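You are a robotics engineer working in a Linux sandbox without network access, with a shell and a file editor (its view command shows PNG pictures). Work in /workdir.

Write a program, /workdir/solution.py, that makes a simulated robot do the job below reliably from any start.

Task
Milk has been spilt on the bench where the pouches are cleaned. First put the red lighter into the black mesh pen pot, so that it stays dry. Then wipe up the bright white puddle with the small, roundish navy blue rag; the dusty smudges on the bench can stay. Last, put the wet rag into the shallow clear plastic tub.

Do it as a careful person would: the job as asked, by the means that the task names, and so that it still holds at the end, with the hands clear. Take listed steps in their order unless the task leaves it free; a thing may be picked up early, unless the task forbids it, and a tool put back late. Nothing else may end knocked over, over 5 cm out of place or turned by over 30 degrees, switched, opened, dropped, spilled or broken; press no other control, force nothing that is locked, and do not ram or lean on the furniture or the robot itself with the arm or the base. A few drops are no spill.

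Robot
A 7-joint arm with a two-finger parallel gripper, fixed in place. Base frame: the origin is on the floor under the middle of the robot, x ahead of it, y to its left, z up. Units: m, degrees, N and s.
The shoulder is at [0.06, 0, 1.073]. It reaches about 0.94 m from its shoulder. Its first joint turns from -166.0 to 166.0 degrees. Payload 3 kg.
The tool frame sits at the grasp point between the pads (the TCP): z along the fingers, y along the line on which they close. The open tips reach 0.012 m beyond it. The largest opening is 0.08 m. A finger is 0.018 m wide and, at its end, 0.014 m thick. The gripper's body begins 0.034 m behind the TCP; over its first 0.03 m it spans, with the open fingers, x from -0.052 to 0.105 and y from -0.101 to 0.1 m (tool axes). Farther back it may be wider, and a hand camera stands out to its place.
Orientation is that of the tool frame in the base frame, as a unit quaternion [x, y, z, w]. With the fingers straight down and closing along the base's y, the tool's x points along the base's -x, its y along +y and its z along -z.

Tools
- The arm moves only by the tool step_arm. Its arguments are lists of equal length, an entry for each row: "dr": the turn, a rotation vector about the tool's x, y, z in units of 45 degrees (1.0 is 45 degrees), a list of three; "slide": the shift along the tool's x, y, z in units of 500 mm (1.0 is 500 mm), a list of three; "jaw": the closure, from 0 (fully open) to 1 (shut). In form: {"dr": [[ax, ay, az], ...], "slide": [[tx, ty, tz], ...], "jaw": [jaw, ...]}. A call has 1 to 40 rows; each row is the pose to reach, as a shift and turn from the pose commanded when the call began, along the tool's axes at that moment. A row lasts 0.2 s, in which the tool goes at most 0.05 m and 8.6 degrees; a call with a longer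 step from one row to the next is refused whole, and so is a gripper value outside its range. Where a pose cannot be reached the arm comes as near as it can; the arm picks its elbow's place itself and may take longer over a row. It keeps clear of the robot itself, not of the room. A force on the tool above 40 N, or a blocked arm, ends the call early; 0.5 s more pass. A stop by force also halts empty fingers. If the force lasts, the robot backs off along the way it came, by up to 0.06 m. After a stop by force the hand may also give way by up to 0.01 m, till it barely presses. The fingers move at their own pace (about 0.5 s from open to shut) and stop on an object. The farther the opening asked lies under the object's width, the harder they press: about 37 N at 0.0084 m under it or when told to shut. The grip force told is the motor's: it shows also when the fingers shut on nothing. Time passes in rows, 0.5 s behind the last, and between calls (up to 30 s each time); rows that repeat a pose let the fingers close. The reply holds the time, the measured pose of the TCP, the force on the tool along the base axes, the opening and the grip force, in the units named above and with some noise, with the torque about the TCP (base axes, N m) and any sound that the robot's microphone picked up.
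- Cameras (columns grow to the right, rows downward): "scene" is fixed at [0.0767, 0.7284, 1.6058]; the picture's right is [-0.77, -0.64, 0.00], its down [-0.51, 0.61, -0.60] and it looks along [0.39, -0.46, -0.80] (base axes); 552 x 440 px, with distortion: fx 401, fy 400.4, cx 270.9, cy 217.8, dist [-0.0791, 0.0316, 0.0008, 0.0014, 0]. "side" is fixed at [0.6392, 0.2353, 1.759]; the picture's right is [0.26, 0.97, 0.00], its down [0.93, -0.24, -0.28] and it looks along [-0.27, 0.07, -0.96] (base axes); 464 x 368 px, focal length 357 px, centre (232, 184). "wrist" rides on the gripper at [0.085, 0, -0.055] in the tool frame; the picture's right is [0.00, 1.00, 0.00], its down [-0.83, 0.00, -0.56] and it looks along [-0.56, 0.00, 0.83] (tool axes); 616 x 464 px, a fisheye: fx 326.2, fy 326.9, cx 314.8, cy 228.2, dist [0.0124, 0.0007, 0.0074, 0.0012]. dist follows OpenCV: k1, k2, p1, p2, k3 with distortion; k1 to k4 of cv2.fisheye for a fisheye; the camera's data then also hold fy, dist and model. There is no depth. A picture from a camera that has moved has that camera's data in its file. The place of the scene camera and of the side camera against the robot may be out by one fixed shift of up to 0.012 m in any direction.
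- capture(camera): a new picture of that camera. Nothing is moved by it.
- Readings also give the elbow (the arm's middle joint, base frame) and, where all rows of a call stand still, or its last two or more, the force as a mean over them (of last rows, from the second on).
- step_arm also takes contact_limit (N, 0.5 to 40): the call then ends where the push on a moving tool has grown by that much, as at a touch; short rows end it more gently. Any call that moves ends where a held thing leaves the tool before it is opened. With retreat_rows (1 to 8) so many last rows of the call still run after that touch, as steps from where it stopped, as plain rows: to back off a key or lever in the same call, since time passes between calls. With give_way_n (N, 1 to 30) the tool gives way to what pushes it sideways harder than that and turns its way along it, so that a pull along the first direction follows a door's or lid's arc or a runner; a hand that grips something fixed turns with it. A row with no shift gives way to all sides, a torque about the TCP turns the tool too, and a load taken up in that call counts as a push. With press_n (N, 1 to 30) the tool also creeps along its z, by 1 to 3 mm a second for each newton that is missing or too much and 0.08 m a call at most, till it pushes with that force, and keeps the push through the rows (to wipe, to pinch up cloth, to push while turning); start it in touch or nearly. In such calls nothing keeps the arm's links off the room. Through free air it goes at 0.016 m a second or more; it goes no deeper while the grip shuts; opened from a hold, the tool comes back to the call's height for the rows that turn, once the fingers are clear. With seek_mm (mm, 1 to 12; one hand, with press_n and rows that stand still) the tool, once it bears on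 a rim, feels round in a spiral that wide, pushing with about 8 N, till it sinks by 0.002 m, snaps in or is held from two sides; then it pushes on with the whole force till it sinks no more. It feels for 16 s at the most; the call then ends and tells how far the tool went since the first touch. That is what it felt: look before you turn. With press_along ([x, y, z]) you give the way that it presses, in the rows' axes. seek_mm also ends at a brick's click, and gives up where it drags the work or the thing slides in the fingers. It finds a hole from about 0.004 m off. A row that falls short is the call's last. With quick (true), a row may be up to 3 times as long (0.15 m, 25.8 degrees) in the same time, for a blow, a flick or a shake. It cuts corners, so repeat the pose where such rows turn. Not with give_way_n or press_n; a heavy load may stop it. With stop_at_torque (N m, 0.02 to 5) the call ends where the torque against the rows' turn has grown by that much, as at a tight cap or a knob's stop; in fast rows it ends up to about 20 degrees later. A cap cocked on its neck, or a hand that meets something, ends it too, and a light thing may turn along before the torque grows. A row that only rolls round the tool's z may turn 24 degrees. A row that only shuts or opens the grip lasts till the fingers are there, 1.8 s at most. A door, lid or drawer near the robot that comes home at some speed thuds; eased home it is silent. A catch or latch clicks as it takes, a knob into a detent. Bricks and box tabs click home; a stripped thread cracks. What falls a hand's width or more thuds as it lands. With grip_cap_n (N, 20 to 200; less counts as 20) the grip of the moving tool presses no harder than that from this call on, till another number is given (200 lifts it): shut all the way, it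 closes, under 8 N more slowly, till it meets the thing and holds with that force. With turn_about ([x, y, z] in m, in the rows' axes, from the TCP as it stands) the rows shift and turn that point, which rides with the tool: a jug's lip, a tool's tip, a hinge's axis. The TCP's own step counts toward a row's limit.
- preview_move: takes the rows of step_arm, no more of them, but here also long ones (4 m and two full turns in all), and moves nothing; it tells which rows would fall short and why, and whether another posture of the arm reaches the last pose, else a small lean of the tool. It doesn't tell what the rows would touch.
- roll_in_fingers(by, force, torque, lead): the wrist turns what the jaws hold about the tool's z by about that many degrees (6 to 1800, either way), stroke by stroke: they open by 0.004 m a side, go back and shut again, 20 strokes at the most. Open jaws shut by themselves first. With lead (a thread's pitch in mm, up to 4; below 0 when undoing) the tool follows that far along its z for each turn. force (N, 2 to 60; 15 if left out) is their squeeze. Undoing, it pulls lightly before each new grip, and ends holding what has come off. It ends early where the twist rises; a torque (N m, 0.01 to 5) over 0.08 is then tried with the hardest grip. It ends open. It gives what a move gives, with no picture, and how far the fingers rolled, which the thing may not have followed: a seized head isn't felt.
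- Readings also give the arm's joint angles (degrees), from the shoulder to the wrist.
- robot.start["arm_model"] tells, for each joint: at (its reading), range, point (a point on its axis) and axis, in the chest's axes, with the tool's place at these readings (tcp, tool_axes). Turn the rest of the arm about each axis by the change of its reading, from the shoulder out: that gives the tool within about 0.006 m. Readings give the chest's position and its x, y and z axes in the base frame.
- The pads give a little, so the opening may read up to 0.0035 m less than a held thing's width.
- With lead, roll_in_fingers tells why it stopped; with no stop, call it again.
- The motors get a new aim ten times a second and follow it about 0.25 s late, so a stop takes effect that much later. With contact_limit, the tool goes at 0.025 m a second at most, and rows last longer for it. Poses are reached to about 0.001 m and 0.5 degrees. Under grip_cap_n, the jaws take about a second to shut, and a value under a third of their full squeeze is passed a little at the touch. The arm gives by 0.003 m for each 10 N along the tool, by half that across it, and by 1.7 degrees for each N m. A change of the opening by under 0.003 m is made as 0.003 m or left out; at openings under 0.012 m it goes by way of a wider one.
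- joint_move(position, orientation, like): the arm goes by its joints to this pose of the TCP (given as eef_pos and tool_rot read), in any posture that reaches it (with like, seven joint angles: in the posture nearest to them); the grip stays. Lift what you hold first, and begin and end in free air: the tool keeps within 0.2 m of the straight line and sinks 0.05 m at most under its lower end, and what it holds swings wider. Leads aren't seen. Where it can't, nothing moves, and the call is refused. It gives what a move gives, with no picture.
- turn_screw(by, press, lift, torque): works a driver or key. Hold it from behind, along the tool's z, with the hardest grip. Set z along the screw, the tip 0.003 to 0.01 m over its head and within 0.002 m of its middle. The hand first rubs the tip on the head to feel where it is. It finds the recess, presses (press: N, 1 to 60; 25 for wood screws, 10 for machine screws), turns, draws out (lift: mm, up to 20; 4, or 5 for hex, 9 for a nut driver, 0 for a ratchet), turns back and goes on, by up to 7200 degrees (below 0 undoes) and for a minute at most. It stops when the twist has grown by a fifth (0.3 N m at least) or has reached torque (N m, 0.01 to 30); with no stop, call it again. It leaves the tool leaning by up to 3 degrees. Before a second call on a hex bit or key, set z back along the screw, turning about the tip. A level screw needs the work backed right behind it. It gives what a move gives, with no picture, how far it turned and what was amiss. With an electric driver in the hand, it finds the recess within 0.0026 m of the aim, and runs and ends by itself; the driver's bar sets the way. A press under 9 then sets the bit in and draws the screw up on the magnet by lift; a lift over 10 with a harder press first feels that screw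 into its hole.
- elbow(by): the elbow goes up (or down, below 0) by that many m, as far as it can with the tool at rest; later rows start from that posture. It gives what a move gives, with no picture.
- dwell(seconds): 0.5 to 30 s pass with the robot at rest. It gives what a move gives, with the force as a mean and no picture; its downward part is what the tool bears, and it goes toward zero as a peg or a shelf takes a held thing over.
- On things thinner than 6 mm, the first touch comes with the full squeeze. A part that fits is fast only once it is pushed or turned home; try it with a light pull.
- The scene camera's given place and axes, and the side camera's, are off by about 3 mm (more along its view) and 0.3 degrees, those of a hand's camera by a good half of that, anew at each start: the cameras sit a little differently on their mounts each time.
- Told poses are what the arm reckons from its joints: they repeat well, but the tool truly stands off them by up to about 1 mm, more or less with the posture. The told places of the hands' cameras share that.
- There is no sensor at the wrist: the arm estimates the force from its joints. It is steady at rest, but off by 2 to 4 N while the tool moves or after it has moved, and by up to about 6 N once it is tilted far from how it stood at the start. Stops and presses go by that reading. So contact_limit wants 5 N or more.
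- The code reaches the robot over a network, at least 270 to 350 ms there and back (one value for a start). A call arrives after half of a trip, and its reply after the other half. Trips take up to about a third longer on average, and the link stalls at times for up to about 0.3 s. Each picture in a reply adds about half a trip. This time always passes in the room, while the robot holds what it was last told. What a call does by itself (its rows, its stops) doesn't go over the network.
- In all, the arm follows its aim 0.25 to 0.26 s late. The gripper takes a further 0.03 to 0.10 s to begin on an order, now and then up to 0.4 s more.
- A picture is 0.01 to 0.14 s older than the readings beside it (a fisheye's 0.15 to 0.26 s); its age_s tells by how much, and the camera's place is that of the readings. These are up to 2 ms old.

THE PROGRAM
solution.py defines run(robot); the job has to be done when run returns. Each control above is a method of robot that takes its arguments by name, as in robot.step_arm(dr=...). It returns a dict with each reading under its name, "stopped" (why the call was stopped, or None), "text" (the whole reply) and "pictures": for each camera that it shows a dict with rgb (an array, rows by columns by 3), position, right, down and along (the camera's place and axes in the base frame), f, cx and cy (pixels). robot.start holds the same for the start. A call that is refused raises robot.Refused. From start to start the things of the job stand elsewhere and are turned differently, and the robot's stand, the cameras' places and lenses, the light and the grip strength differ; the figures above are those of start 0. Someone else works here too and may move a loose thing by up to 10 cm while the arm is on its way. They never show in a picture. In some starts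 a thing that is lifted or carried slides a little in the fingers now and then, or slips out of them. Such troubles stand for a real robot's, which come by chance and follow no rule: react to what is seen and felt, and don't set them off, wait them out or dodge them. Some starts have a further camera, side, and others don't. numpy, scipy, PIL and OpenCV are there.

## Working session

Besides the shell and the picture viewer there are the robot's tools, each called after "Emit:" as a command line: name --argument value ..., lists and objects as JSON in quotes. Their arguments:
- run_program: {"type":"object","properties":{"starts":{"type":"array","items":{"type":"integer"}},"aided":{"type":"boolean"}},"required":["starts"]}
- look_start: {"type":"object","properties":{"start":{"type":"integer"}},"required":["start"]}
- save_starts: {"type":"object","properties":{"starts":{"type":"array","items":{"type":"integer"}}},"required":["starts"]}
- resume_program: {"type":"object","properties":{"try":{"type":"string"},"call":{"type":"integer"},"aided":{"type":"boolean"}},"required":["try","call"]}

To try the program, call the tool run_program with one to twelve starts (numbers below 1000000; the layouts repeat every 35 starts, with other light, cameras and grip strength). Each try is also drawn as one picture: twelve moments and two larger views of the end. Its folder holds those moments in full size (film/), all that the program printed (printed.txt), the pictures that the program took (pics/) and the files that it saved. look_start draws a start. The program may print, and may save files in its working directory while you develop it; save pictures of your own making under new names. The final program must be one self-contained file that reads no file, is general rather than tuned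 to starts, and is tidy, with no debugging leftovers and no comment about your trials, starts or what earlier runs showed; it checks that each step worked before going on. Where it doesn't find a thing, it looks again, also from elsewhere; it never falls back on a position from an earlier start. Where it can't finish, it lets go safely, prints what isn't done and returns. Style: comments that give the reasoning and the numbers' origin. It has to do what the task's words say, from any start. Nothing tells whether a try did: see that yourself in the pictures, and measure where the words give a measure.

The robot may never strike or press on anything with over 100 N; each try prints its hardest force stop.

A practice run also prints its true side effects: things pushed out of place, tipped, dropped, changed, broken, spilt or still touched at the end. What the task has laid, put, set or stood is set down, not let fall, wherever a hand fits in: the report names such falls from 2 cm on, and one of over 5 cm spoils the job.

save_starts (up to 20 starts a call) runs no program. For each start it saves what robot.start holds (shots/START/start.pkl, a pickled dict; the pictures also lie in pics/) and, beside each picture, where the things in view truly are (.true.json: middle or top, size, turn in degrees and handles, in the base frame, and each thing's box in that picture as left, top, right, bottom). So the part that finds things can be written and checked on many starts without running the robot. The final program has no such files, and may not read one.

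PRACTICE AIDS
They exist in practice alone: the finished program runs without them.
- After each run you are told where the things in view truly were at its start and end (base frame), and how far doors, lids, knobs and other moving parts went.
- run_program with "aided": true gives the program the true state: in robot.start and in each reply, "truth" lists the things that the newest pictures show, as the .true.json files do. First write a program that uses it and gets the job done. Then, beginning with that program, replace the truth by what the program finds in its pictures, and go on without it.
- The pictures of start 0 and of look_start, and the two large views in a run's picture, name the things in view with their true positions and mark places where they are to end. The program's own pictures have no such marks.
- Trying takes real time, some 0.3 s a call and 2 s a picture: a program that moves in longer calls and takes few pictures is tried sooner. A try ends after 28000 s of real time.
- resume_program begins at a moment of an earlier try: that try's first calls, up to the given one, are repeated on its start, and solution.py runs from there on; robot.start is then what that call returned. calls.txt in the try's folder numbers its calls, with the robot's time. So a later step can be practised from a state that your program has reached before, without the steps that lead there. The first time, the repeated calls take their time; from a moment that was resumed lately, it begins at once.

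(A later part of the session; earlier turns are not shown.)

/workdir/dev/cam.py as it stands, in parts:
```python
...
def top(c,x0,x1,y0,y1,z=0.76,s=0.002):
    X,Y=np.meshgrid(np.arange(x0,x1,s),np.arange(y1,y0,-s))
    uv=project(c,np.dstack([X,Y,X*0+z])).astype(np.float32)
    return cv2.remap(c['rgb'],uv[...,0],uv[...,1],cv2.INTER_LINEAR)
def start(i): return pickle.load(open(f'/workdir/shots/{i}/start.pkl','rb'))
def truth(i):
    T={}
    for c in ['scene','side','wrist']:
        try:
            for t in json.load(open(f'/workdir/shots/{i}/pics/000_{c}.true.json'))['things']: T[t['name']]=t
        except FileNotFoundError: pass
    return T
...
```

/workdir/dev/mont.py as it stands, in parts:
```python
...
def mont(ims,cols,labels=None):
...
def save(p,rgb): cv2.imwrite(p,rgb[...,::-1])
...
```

```bash
cd /workdir; cat solution.py; echo ------; cat dev/base0.py; echo ------; cat dev/off.py; echo -----; cat dev/t1.py; echo -----; cat dev/cam.py; echo ----; cat dev/pics.py; echo ---; cat dev/mont.py
```

```text
import numpy as np, cv2, time, pickle
from scipy.spatial.transform import Rotation as Rot
np.set_printoptions(precision=4,suppress=True,linewidth=150)
DOWN=np.diag([-1.,1,-1])
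def ori(yaw,pitch=0):
    return Rot.from_euler('z',yaw,degrees=True).as_matrix()@DOWN@Rot.from_euler('y',pitch,degrees=True).as_matrix()
class Arm:
    def __init__(s,robot):
        s.r=robot; s.take(robot.start); s.jaw=0. if robot.start['grip_width']>0.07 else 1.
    def take(s,o):
        s.o=o; s.p=np.array(o['eef_pos']); s.R=Rot.from_quat(o['tool_rot']).as_matrix(); return o
    def go(s,p=None,R=None,jaw=None,step=0.04,turn=7,hold=0,**kw):
        return s.path([(s.p if p is None else np.array(p,float),s.R if R is None else R)],jaw,step,turn,hold,**kw)
    def path(s,poses,jaw=None,step=0.04,turn=7,hold=0,**kw):
        if jaw is not None: s.jaw=jaw
        rows=[];p0,R0=s.p,s.R
        for p,R in poses:
            w=Rot.from_matrix(R0.T@R).as_rotvec()
            n=max(1,int(np.ceil(max(np.linalg.norm(p-p0)/step,np.degrees(np.linalg.norm(w))/turn))))
            rows+=[(p0+(p-p0)*k/n,R0@Rot.from_rotvec(w*k/n).as_matrix()) for k in range(1,n+1)]
            p0,R0=p,R
        rows+=[rows[-1]]*hold
        for i in range(0,len(rows),40):
            c=rows[i:i+40]
            o=s.take(s.r.step_arm(dr=[(Rot.from_matrix(s.R.T@R).as_rotvec()/(np.pi/4)).tolist() for p,R in c],slide=[(s.R.T@(p-s.p)/0.5).tolist() for p,R in c],jaw=[s.jaw]*len(c),**kw))
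            if o['stopped']: break
        return o
    def say(s,t=''):
        o=s.o; print(t,'t',o['clock'],'p',o['eef_pos'],'F',o['contact_force'],'w',o['grip_width'],o['finger_force'],'q',o['joint angles'],o['stopped'])
def tr(o,n):
    for t in o.get('truth',[]):
        if t['name']==n: return t
def run(robot):
    a=Arm(robot)
    p=tr(robot.start,'navy wiping rag')['centre']
    b0=np.degrees(np.arctan2(p[1],p[0]-.06)); r0=np.hypot(p[0]-.06,p[1])
    def at(b,r,z): return np.array([.06+r*np.cos(np.radians(b)),r*np.sin(np.radians(b)),z])
    a.go(at(b0+10,0.48,1.1),ori(b0+80,10))
    out=[]
    for db,r,pt in ((22,-.25,34),(0,-.25,34),(-25,-.25,34),(-22,-.05,27),(0,-.05,27),(20,-.05,27)):
        P=at(b0+db,r0+r,1.06)
        a.go(P,ori(b0+db+180,pt),hold=1); o=robot.capture(camera='wrist'); out.append((o['pictures']['wrist'],o['truth'],a.o))
        if np.linalg.norm(P-a.p)>0.005: a.say('short')
    pickle.dump((robot.start,out),open('survey.pkl','wb'))
------
import numpy as np, cv2, time, pickle
from scipy.spatial.transform import Rotation as Rot
np.set_printoptions(precision=4,suppress=True,linewidth=150)
DOWN=np.diag([-1.,1,-1])
def ori(yaw,pitch=0):
    return Rot.from_euler('z',yaw,degrees=True).as_matrix()@DOWN@Rot.from_euler('y',pitch,degrees=True).as_matrix()
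class Arm:
    def __init__(s,robot):
        s.r=robot; s.take(robot.start); s.jaw=0. if robot.start['grip_width']>0.07 else 1.
    def take(s,o):
        s.o=o; s.p=np.array(o['eef_pos']); s.R=Rot.from_quat(o['tool_rot']).as_matrix(); return o
    def go(s,p=None,R=None,jaw=None,step=0.04,turn=7,hold=0,**kw):
        return s.path([(s.p if p is None else np.array(p,float),s.R if R is None else R)],jaw,step,turn,hold,**kw)
    def path(s,poses,jaw=None,step=0.04,turn=7,hold=0,**kw):
        if jaw is not None: s.jaw=jaw
        rows=[];p0,R0=s.p,s.R
        for p,R in poses:
            w=Rot.from_matrix(R0.T@R).as_rotvec()
            n=max(1,int(np.ceil(max(np.linalg.norm(p-p0)/step,np.degrees(np.linalg.norm(w))/turn))))
            rows+=[(p0+(p-p0)*k/n,R0@Rot.from_rotvec(w*k/n).as_matrix()) for k in range(1,n+1)]
            p0,R0=p,R
        rows+=[rows[-1]]*hold
        for i in range(0,len(rows),40):
            c=rows[i:i+40]
            o=s.take(s.r.step_arm(dr=[(Rot.from_matrix(s.R.T@R).as_rotvec()/(np.pi/4)).tolist() for p,R in c],slide=[(s.R.T@(p-s.p)/0.5).tolist() for p,R in c],jaw=[s.jaw]*len(c),**kw))
            if o['stopped']: break
        return o
    def say(s,t=''):
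        o=s.o; print(t,'t',o['clock'],'p',o['eef_pos'],'F',o['contact_force'],'w',o['grip_width'],o['finger_force'],'q',o['joint angles'],o['stopped'])
def tr(o,n):
    for t in o.get('truth',[]):
        if t['name']==n: return t
------
import sys,glob,time
from cam import *
np.set_printoptions(precision=4,suppress=True,linewidth=170)
VERB=[0]; LAST={}
def LOG(*a,quiet=False):
    LAST.setdefault(a[0],[]).append(a[1:])
    if VERB[0]: print('   ',*a)
for f in sorted(glob.glob('/workdir/src/[1-3]_*.py')): exec(open(f).read())
def boxes(o):
    R=Rotation.from_quat(o['tool_rot']).as_matrix(); p=np.array(o['eef_pos']); h=o['grip_width']/2
    if 'hand_outline' in globals(): return [p+b@R.T for b in hand_outline(o['grip_width'])]
    B=[]
    for s in (-1,1):
        B.append(combinations([-.009,.009],[s*h,s*(h+.014)],[-.008,.012]))
        B.append(np.vstack([combinations([-.009,.009],[s*(h+.005),s*(h+.014)],[0]),combinations([-.011,.011],[s*(h+.005),s*(h+.028)],[-.022,-.034])]))
    for y in np.arange(-.1,.1,.02): B.append(combinations([-.02,.02],[y,y+.02],[-.034,-.07]))
    return [p+b@R.T for b in B]
def survey(f):
    st,out=pickle.load(open(f,'rb'))
    V=[View(c,None,boxes(o)) for c,t,o in out]
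    T={}
    for c,t,o in out:
        for x in t: T[x['name']]=x
    return st,V,T
-----
from off import *
ims=[];L=[]
for f in sorted(glob.glob('../runs/007_start*/survey.pkl')):
    t0=time.time(); LAST.clear(); st,V,T=survey(f); c=np.array([0.5,0.5])
    pot=find_pot(V,c,0.45); tub=find_tub(V,c,0.45); li=find_lighter(V,c,0.45); rag=find_rag(V,c,0.45); pud=find_puddle(V,c,0.55,tub)
    e=lambda t,n,per=360: None if t is None else (np.round((t.xy-T[n]['centre'][:2])*1000,1).tolist(),round(float(wrap(t.yaw-T[n]['yaw'],per))))
    print(f.split('/')[2][9:],'pot',e(pot,'pen pot')[0],round(LAST['pot'][0][1],2),'tub',e(tub,'clear plastic tub',180),round(LAST['tub'][0][1],2),'li',e(li,'gas lighter'),len(LAST['bar']),'rag',np.round((rag.mean(0)-T['navy wiping rag']['centre'][:2])*1000),'pud',pud.mean(0)-rag.mean(0),[round(float(w[2]),3) for w in LAST['white']],round(time.time()-t0,1))
    g=Grid(c,0.55,0.005); H=carve_heights(V+[View(st['pictures']['scene'])],g)
    im=cv2.applyColorMap((H/0.22*255).astype(np.uint8),cv2.COLORMAP_TURBO)[...,::-1]; im=cv2.resize(im,None,fx=2,fy=2,interpolation=0)
    for n,t in T.items():
        if 'pouch' in n: cv2.polylines(im,[(g.index(np.array(t['corners'])[:,:2])[:,::-1]*2+.5).astype(np.int32)],True,(255,255,255))
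    ims.append(np.rot90(im));L.append(f.split('/')[2][9:])
save('a.png',mont(ims,4,L))
-----
import numpy as np,cv2,pickle,json
from mont import mont,save
def project(c,P):
    P=np.asarray(P,float); d=P-np.asarray(c['position'])
    x=d@np.asarray(c['right']);y=d@np.asarray(c['down']);z=d@np.asarray(c['along'])
    m=c.get('model'); k=c.get('dist')
    if m=='fisheye':
        r=np.hypot(x,y)+1e-12; t=np.arctan2(r,z); t2=t*t
        td=t*(1+t2*(k[0]+t2*(k[1]+t2*(k[2]+t2*k[3])))); a=x/r*td;b=y/r*td; ok=t<1.4
    else:
        zz=np.maximum(z,1e-6);a=x/zz;b=y/zz; r2=a*a+b*b; ok=(z>0)&(r2<1.6)
        if k is not None:
            r2=np.minimum(r2,2);g=1+r2*(k[0]+r2*(k[1]+r2*k[4]))
            a,b=a*g+2*k[2]*a*b+k[3]*(r2+2*a*a),b*g+k[2]*(r2+2*b*b)+2*k[3]*a*b
    uv=np.stack([c['cx']+c['f']*a,c['cy']+c.get('fy',c['f'])*b],-1)
    return np.where(ok[...,None],uv,-1e4)
def top(c,x0,x1,y0,y1,z=0.76,s=0.002):
    X,Y=np.meshgrid(np.arange(x0,x1,s),np.arange(y1,y0,-s))
    uv=project(c,np.dstack([X,Y,X*0+z])).astype(np.float32)
    return cv2.remap(c['rgb'],uv[...,0],uv[...,1],cv2.INTER_LINEAR)
def start(i): return pickle.load(open(f'/workdir/shots/{i}/start.pkl','rb'))
def truth(i):
    T={}
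    for c in ['scene','side','wrist']:
        try:
            for t in json.load(open(f'/workdir/shots/{i}/pics/000_{c}.true.json'))['things']: T[t['name']]=t
        except FileNotFoundError: pass
    return T
def load(p):
    c=json.load(open(p.replace('.png','.json'))); c['rgb']=cv2.imread(p)[...,::-1].copy()
    for k in ('position','right','down','along','dist'):
        if k in c: c[k]=np.array(c[k],float)
    return c
----
import sys,glob
from cam import *
f=sorted(glob.glob(f'/workdir/runs/{sys.argv[1]}*/pics/*.png'))
f=[p for p in f if '/000_' not in p]
a=int(sys.argv[2]) if len(sys.argv)>2 else 0; b=int(sys.argv[3]) if len(sys.argv)>3 else None
print(len(f)); f=f[a:b]
ims=[load(p)['rgb'] for p in f]
m=mont(ims,3 if len(ims)<10 else 4 if len(ims)<17 else 6,[p.split('/')[-1] for p in f])
if m.shape[1]>1900: m=cv2.resize(m,None,fx=1900/m.shape[1],fy=1900/m.shape[1],interpolation=cv2.INTER_AREA)
save('/workdir/dev/a.png',m)
---
import sys,pickle,numpy as np,cv2
def mont(ims,cols,labels=None):
    h=max(i.shape[0] for i in ims);w=max(i.shape[1] for i in ims)
    rows=(len(ims)+cols-1)//cols
    out=np.zeros((rows*h,cols*w,3),np.uint8)
    for k,i in enumerate(ims):
        i=np.ascontiguousarray(i if i.ndim==3 else np.dstack([i]*3)).copy()
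        if labels: cv2.putText(i,str(labels[k]),(3,16),0,0.55,(255,255,0),2)
        out[k//cols*h:k//cols*h+i.shape[0],k%cols*w:k%cols*w+i.shape[1]]=i
    return out
def save(p,rgb): cv2.imwrite(p,rgb[...,::-1])
if __name__=='__main__':
    cam=sys.argv[1]; ids=[int(a) for a in sys.argv[3:]]
    ims=[pickle.load(open(f'shots/{i}/start.pkl','rb'))['pictures'][cam]['rgb'] for i in ids]
    save(sys.argv[2],mont(ims,3,ids))
```

View /workdir/start0/pics/000_scene.png

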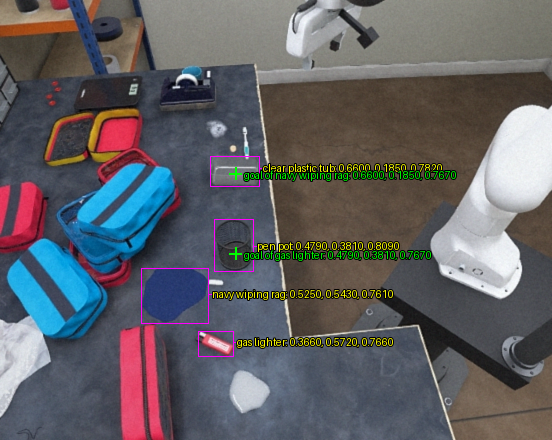

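```bash
cd /workdir/dev; python -c "
from cam import *
s=start(0)
import pprint
pprint.pprint(s['arm_model'])
print(s.keys())
for n,t in truth(0).items(): print(n,{k:v for k,v in t.items() if k not in('name','box')})
"; cat ../runs/005_start0/calls.txt | cut -c1-200; cat ../runs/005_start0/printed.txt | cut -c1-260
```

```text
{'at': [9.99, -24.13, 1.12, 129.93, 0.44, 74.22, 10.82],
 'axis': [[0.0, 0.0, 1.0],
          [-0.1736, 0.9848, 0.0],
          [-0.4025, -0.0709, 0.9126],
          [-0.1912, 0.9815, -0.008],
          [0.9448, 0.1818, -0.2724],
          [-0.1891, 0.982, -0.0006],
          [-0.0004, -0.0007, -1.0]],
 'point': [[0.06, 0.0, 0.0],
           [0.06, 0.0, 0.0],
           [-0.0672, -0.0224, 0.2884],
           [0.0067, -0.0078, 0.3221],
           [0.3914, 0.067, 0.2969],
           [0.3914, 0.067, 0.2969],
           [0.4778, 0.0835, 0.1898]],
 'range': [[-164.0, 164.0],
           [-99.0, 99.0],
           [-164.0, 164.0],
           [6.0, 174.0],
           [-164.0, 164.0],
           [-33.0, 179.0],
           [-209.0, 119.0]],
 'slides': [False, False, False, False, False, False, False],
 'tcp': [0.4777, 0.0835, 0.0898],
 'tool_axes': [[-1.0, -0.0014, 0.0004],
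               [-0.0014, 1.0, -0.0007],
               [-0.0004, -0.0007, -1.0]]}
dict_keys(['stopped', 'text', 'clock', 'eef_pos', 'tool_rot', 'contact_force', 'torque', 'grip_width', 'finger_force', 'joint angles', 'elbow', 'chest position', 'chest axes', 'pictures', 'arm_model'])
gas lighter {'centre': [0.366, 0.572, 0.766], 'size': [0.081, 0.023, 0.012], 'yaw': -165.0, 'tilt': 0, 'foot_top_z': [0.76, 0.772]}
pen pot {'centre': [0.479, 0.381, 0.809], 'size': [0.08, 0.08, 0.098], 'yaw': 44.0, 'tilt': 0, 'foot_top_z': [0.76, 0.858]}
navy wiping rag {'centre': [0.525, 0.543, 0.761], 'corners': [[0.524, 0.618, 0.761], [0.462, 0.526, 0.761], [0.504, 0.468, 0.761], [0.603, 0.532, 0.761]], 'top_z': 0.761, 'own_corners': [[0.46, 0.506, 0.761], [0.504, 0.468, 0.761], [0.603, 0.532, 0.761], [0.524, 0.618, 0.761]], 'lies_open': 1.0}
clear plastic tub {'centre': [0.66, 0.185, 0.782], 'size': [0.13, 0.075, 0.045], 'yaw': -142.0, 'tilt': 0, 'foot_top_z': [0.76, 0.805]}
1 6.8 s step_arm
2 8.5 s step_arm
3 10.3 s step_arm
4 11.4 s step_arm
5 13.3 s step_arm
6 13.7 s capture
7 15.6 s step_arm
8 18.9 s step_arm
9 19.2 s capture
10 20.8 s step_arm
11 23.1 s step_arm
12 23.6 s capture
13 24.2 s capture
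14 25.4 s step_arm
15 27.3 s step_arm
16 28.8 s step_arm
17 29.2 s capture
18 36.3 s step_arm
19 38.1 s step_arm
20 40.1 s step_arm
21 41.9 s step_arm
22 49.0 s step_arm
23 49.4 s capture
24 51.8 s step_arm
25 52.2 s capture
26 52.8 s capture
27 56.4 s step_arm
28 59.5 s step_arm
29 61.4 s step_arm
30 61.9 s capture
31 66.0 s step_arm
32 66.5 s capture
33 68.8 s step_arm
34 69.2 s capture
35 74.1 s step_arm
36 74.4 s capture
37 77.1 s step_arm
38 77.5 s capture
39 79.4 s step_arm
40 79.8 s capture
41 81.9 s step_arm
42 84.1 s step_arm
43 84.5 s capture
44 85.0 s capture
 t 56.4 p [0.1461, 0.6879, 0.8911] F [2.1, -1.4, -0.8] w 0.003 12.9 q [66.0, 38.7, 20.3, 92.1, -16.2, 52.0, 42.2] None
 t 61.4 p [0.1669, 0.6698, 0.776] F [0.5, 0.3, 0.9] w 0.003 13.6 q [65.7, 48.3, 17.1, 94.2, -19.1, 40.7, 42.0] None
    {'name': 'navy wiping rag', 'centre': [0.154, 0.674, 0.764], 'corners': [[0.209, 0.722, 0.764], [0.166, 0.74, 0.761], [0.097, 0.65, 0.761], [0.161, 0.613, 0.774]], 'top_z': 0.783, 'own_corners': [[0.145, 0.614, 0.764], [0.129, 0.668, 0.761], [0.205, 0.733,
 t 66.0 p [0.2964, 0.5616, 0.7755] F [-1.2, 2.7, 5.3] w 0.003 13.6 q [50.8, 38.9, 15.9, 112.3, -19.6, 30.8, 29.9] None
    {'name': 'navy wiping rag', 'centre': [0.282, 0.567, 0.764], 'corners': [[0.334, 0.627, 0.769], [0.295, 0.633, 0.761], [0.225, 0.544, 0.761], [0.287, 0.505, 0.771]], 'top_z': 0.782, 'own_corners': [[0.271, 0.508, 0.762], [0.258, 0.562, 0.761], [0.334, 0.62
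    {'name': 'navy wiping rag', 'centre': [0.299, 0.556, 0.857], 'corners': [[0.354, 0.605, 0.858], [0.323, 0.612, 0.836], [0.267, 0.506, 0.85], [0.31, 0.508, 0.87]], 'top_z': 0.888, 'own_corners': [[0.313, 0.512, 0.851], [0.279, 0.55, 0.829], [0.354, 0.605, 0
    {'name': 'navy wiping rag', 'centre': [0.66, 0.18, 0.865], 'corners': [[0.724, 0.216, 0.866], [0.695, 0.229, 0.845], [0.617, 0.139, 0.859], [0.66, 0.131, 0.879]], 'top_z': 0.896, 'own_corners': [[0.663, 0.133, 0.859], [0.64, 0.179, 0.837], [0.724, 0.216, 0
    {'name': 'navy wiping rag', 'centre': [0.656, 0.184, 0.796], 'corners': [[0.712, 0.219, 0.806], [0.683, 0.242, 0.783], [0.608, 0.159, 0.771], [0.648, 0.132, 0.805]], 'top_z': 0.824, 'own_corners': [[0.651, 0.135, 0.785], [0.637, 0.184, 0.768], [0.709, 0.23
 t 79.4 p [0.6591, 0.1854, 0.7902] F [0.9, 0.3, -0.6] w 0.003 13.6 q [14.4, 37.9, 2.8, 108.6, -3.7, 33.7, -18.3] None
    {'name': 'navy wiping rag', 'centre': [0.656, 0.185, 0.775], 'corners': [[0.715, 0.211, 0.771], [0.682, 0.243, 0.772], [0.597, 0.168, 0.773], [0.655, 0.138, 0.786]], 'top_z': 0.797, 'own_corners': [[0.656, 0.139, 0.769], [0.634, 0.181, 0.768], [0.711, 0.21
    {'name': 'navy wiping rag', 'centre': [0.655, 0.184, 0.775], 'corners': [[0.716, 0.199, 0.77], [0.683, 0.242, 0.771], [0.596, 0.169, 0.773], [0.651, 0.135, 0.785]], 'top_z': 0.797, 'own_corners': [[0.654, 0.137, 0.769], [0.634, 0.181, 0.766], [0.711, 0.218
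    {'name': 'navy wiping rag', 'centre': [0.655, 0.184, 0.775], 'corners': [[0.716, 0.199, 0.77], [0.683, 0.242, 0.771], [0.596, 0.169, 0.773], [0.651, 0.135, 0.785]], 'top_z': 0.797, 'own_corners': [[0.654, 0.137, 0.769], [0.634, 0.181, 0.766], [0.711, 0.218
```

```bash
cd /workdir/dev; cat > t4.py <<'E'
from cam import *
ims=[]
for i in range(20):
    s=start(i);T=truth(i); r=T['navy wiping rag']['centre']
    ims.append(top(s['pictures']['side'],r[0]-.42,r[0]+.3,r[1]-.42,r[1]+.3,s=0.002))
    f=lambda n:(np.round(np.array(T[n]['centre'][:2])-r[:2],3).tolist(),T[n]['yaw']) if n in T else None
    print(i,np.round(r[:2],3),'li',f('gas lighter'),'pot',f('pen pot')[0],'tub',f('clear plastic tub'),s['eef_pos'])
save('a.png',mont(ims,5,list(range(20))))
E
python t4.py
```

```text
0 [0.525 0.543] li ([-0.159, 0.029], -165.0) pot [-0.046, -0.162] tub ([0.135, -0.358], -142.0) [0.478, 0.0835, 1.1629]
1 [0.524 0.543] li ([-0.326, -0.017], -22.0) pot [-0.148, -0.126] tub ([0.109, -0.251], -91.0) [0.2771, 0.4808, 1.1447]
2 [0.595 0.614] li ([-0.213, -0.021], -74.0) pot [-0.114, -0.161] tub ([0.13, -0.308], -70.0) [0.035, 0.4533, 1.0994]
3 [0.631 0.578] li ([-0.159, -0.053], 35.0) pot [-0.035, -0.18] tub ([0.116, -0.328], 111.0) [0.4011, 0.0872, 1.0692]
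4 [0.56  0.649] li ([-0.128, 0.005], 79.0) pot [-0.036, -0.18] tub ([0.12, -0.311], -110.0) [0.1805, 0.4337, 1.1753]
5 [0.489 0.578] li ([-0.177, 0.083], 162.0) pot [-0.092, -0.176] tub ([0.118, -0.302], 101.0) [0.3882, 0.1329, 1.0781]
6 [0.631 0.578] li ([-0.186, -0.041], 162.0) pot [-0.128, -0.188] tub ([0.067, -0.272], 26.0) [0.2324, 0.4658, 1.0877]
7 [0.631 0.578] li ([-0.125, -0.01], -16.0) pot [0.058, -0.273] tub ([0.131, -0.371], 46.0) [0.0936, 0.3852, 1.106]
8 [0.56  0.579] li ([-0.203, -0.003], -126.0) pot [0.028, -0.337] tub ([0.192, -0.297], 48.0) [0.3436, 0.2752, 1.1504]
9 [0.595 0.543] li ([-0.117, 0.0], -167.0) pot [-0.166, -0.143] tub ([0.042, -0.163], -56.0) [0.0133, 0.4047, 1.111]
10 [0.631 0.578] li ([-0.268, -0.061], 49.0) pot [-0.094, -0.179] tub ([0.083, -0.202], 18.0) [0.4464, 0.2777, 1.1489]
11 [0.595 0.543] li ([-0.146, 0.066], 7.0) pot [-0.141, -0.092] tub ([0.02, -0.227], 5.0) [0.0466, 0.3762, 1.0993]
12 [0.595 0.614] li ([-0.188, -0.019], -180.0) pot [-0.045, -0.167] tub ([0.102, -0.36], 59.0) [0.149, 0.5275, 1.1386]
13 [0.525 0.614] li ([-0.247, -0.026], 42.0) pot [0.051, -0.237] tub ([0.272, -0.374], -53.0) [0.4341, 0.1743, 1.1591]
14 [0.56  0.508] li ([-0.223, -0.019], -161.0) pot [-0.131, -0.17] tub ([0.079, -0.191], -5.0) [0.0715, 0.3912, 1.1714]
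15 [0.595 0.614] li ([-0.12, 0.018], -128.0) pot [-0.033, -0.285] tub ([0.14, -0.293], -82.0) [0.4053, 0.2684, 1.1189]
16 [0.56  0.578] li ([-0.163, 0.073], 53.0) pot [-0.051, -0.175] tub ([0.139, -0.21], 136.0) [0.3276, 0.4544, 1.0762]
17 [0.56  0.508] li ([-0.17, -0.011], -172.0) pot [-0.099, -0.175] tub ([0.085, -0.186], -44.0) [0.2957, 0.4055, 1.167]
18 [0.595 0.543] li ([-0.209, -0.027], 137.0) pot [-0.146, -0.145] tub ([0.118, -0.221], 106.0) [0.1508, 0.4461, 1.1655]
19 [0.56  0.649] li ([-0.246, -0.055], 175.0) pot [-0.031, -0.189] tub ([0.095, -0.106], 46.0) [0.0178, 0.4235, 1.0734]
```

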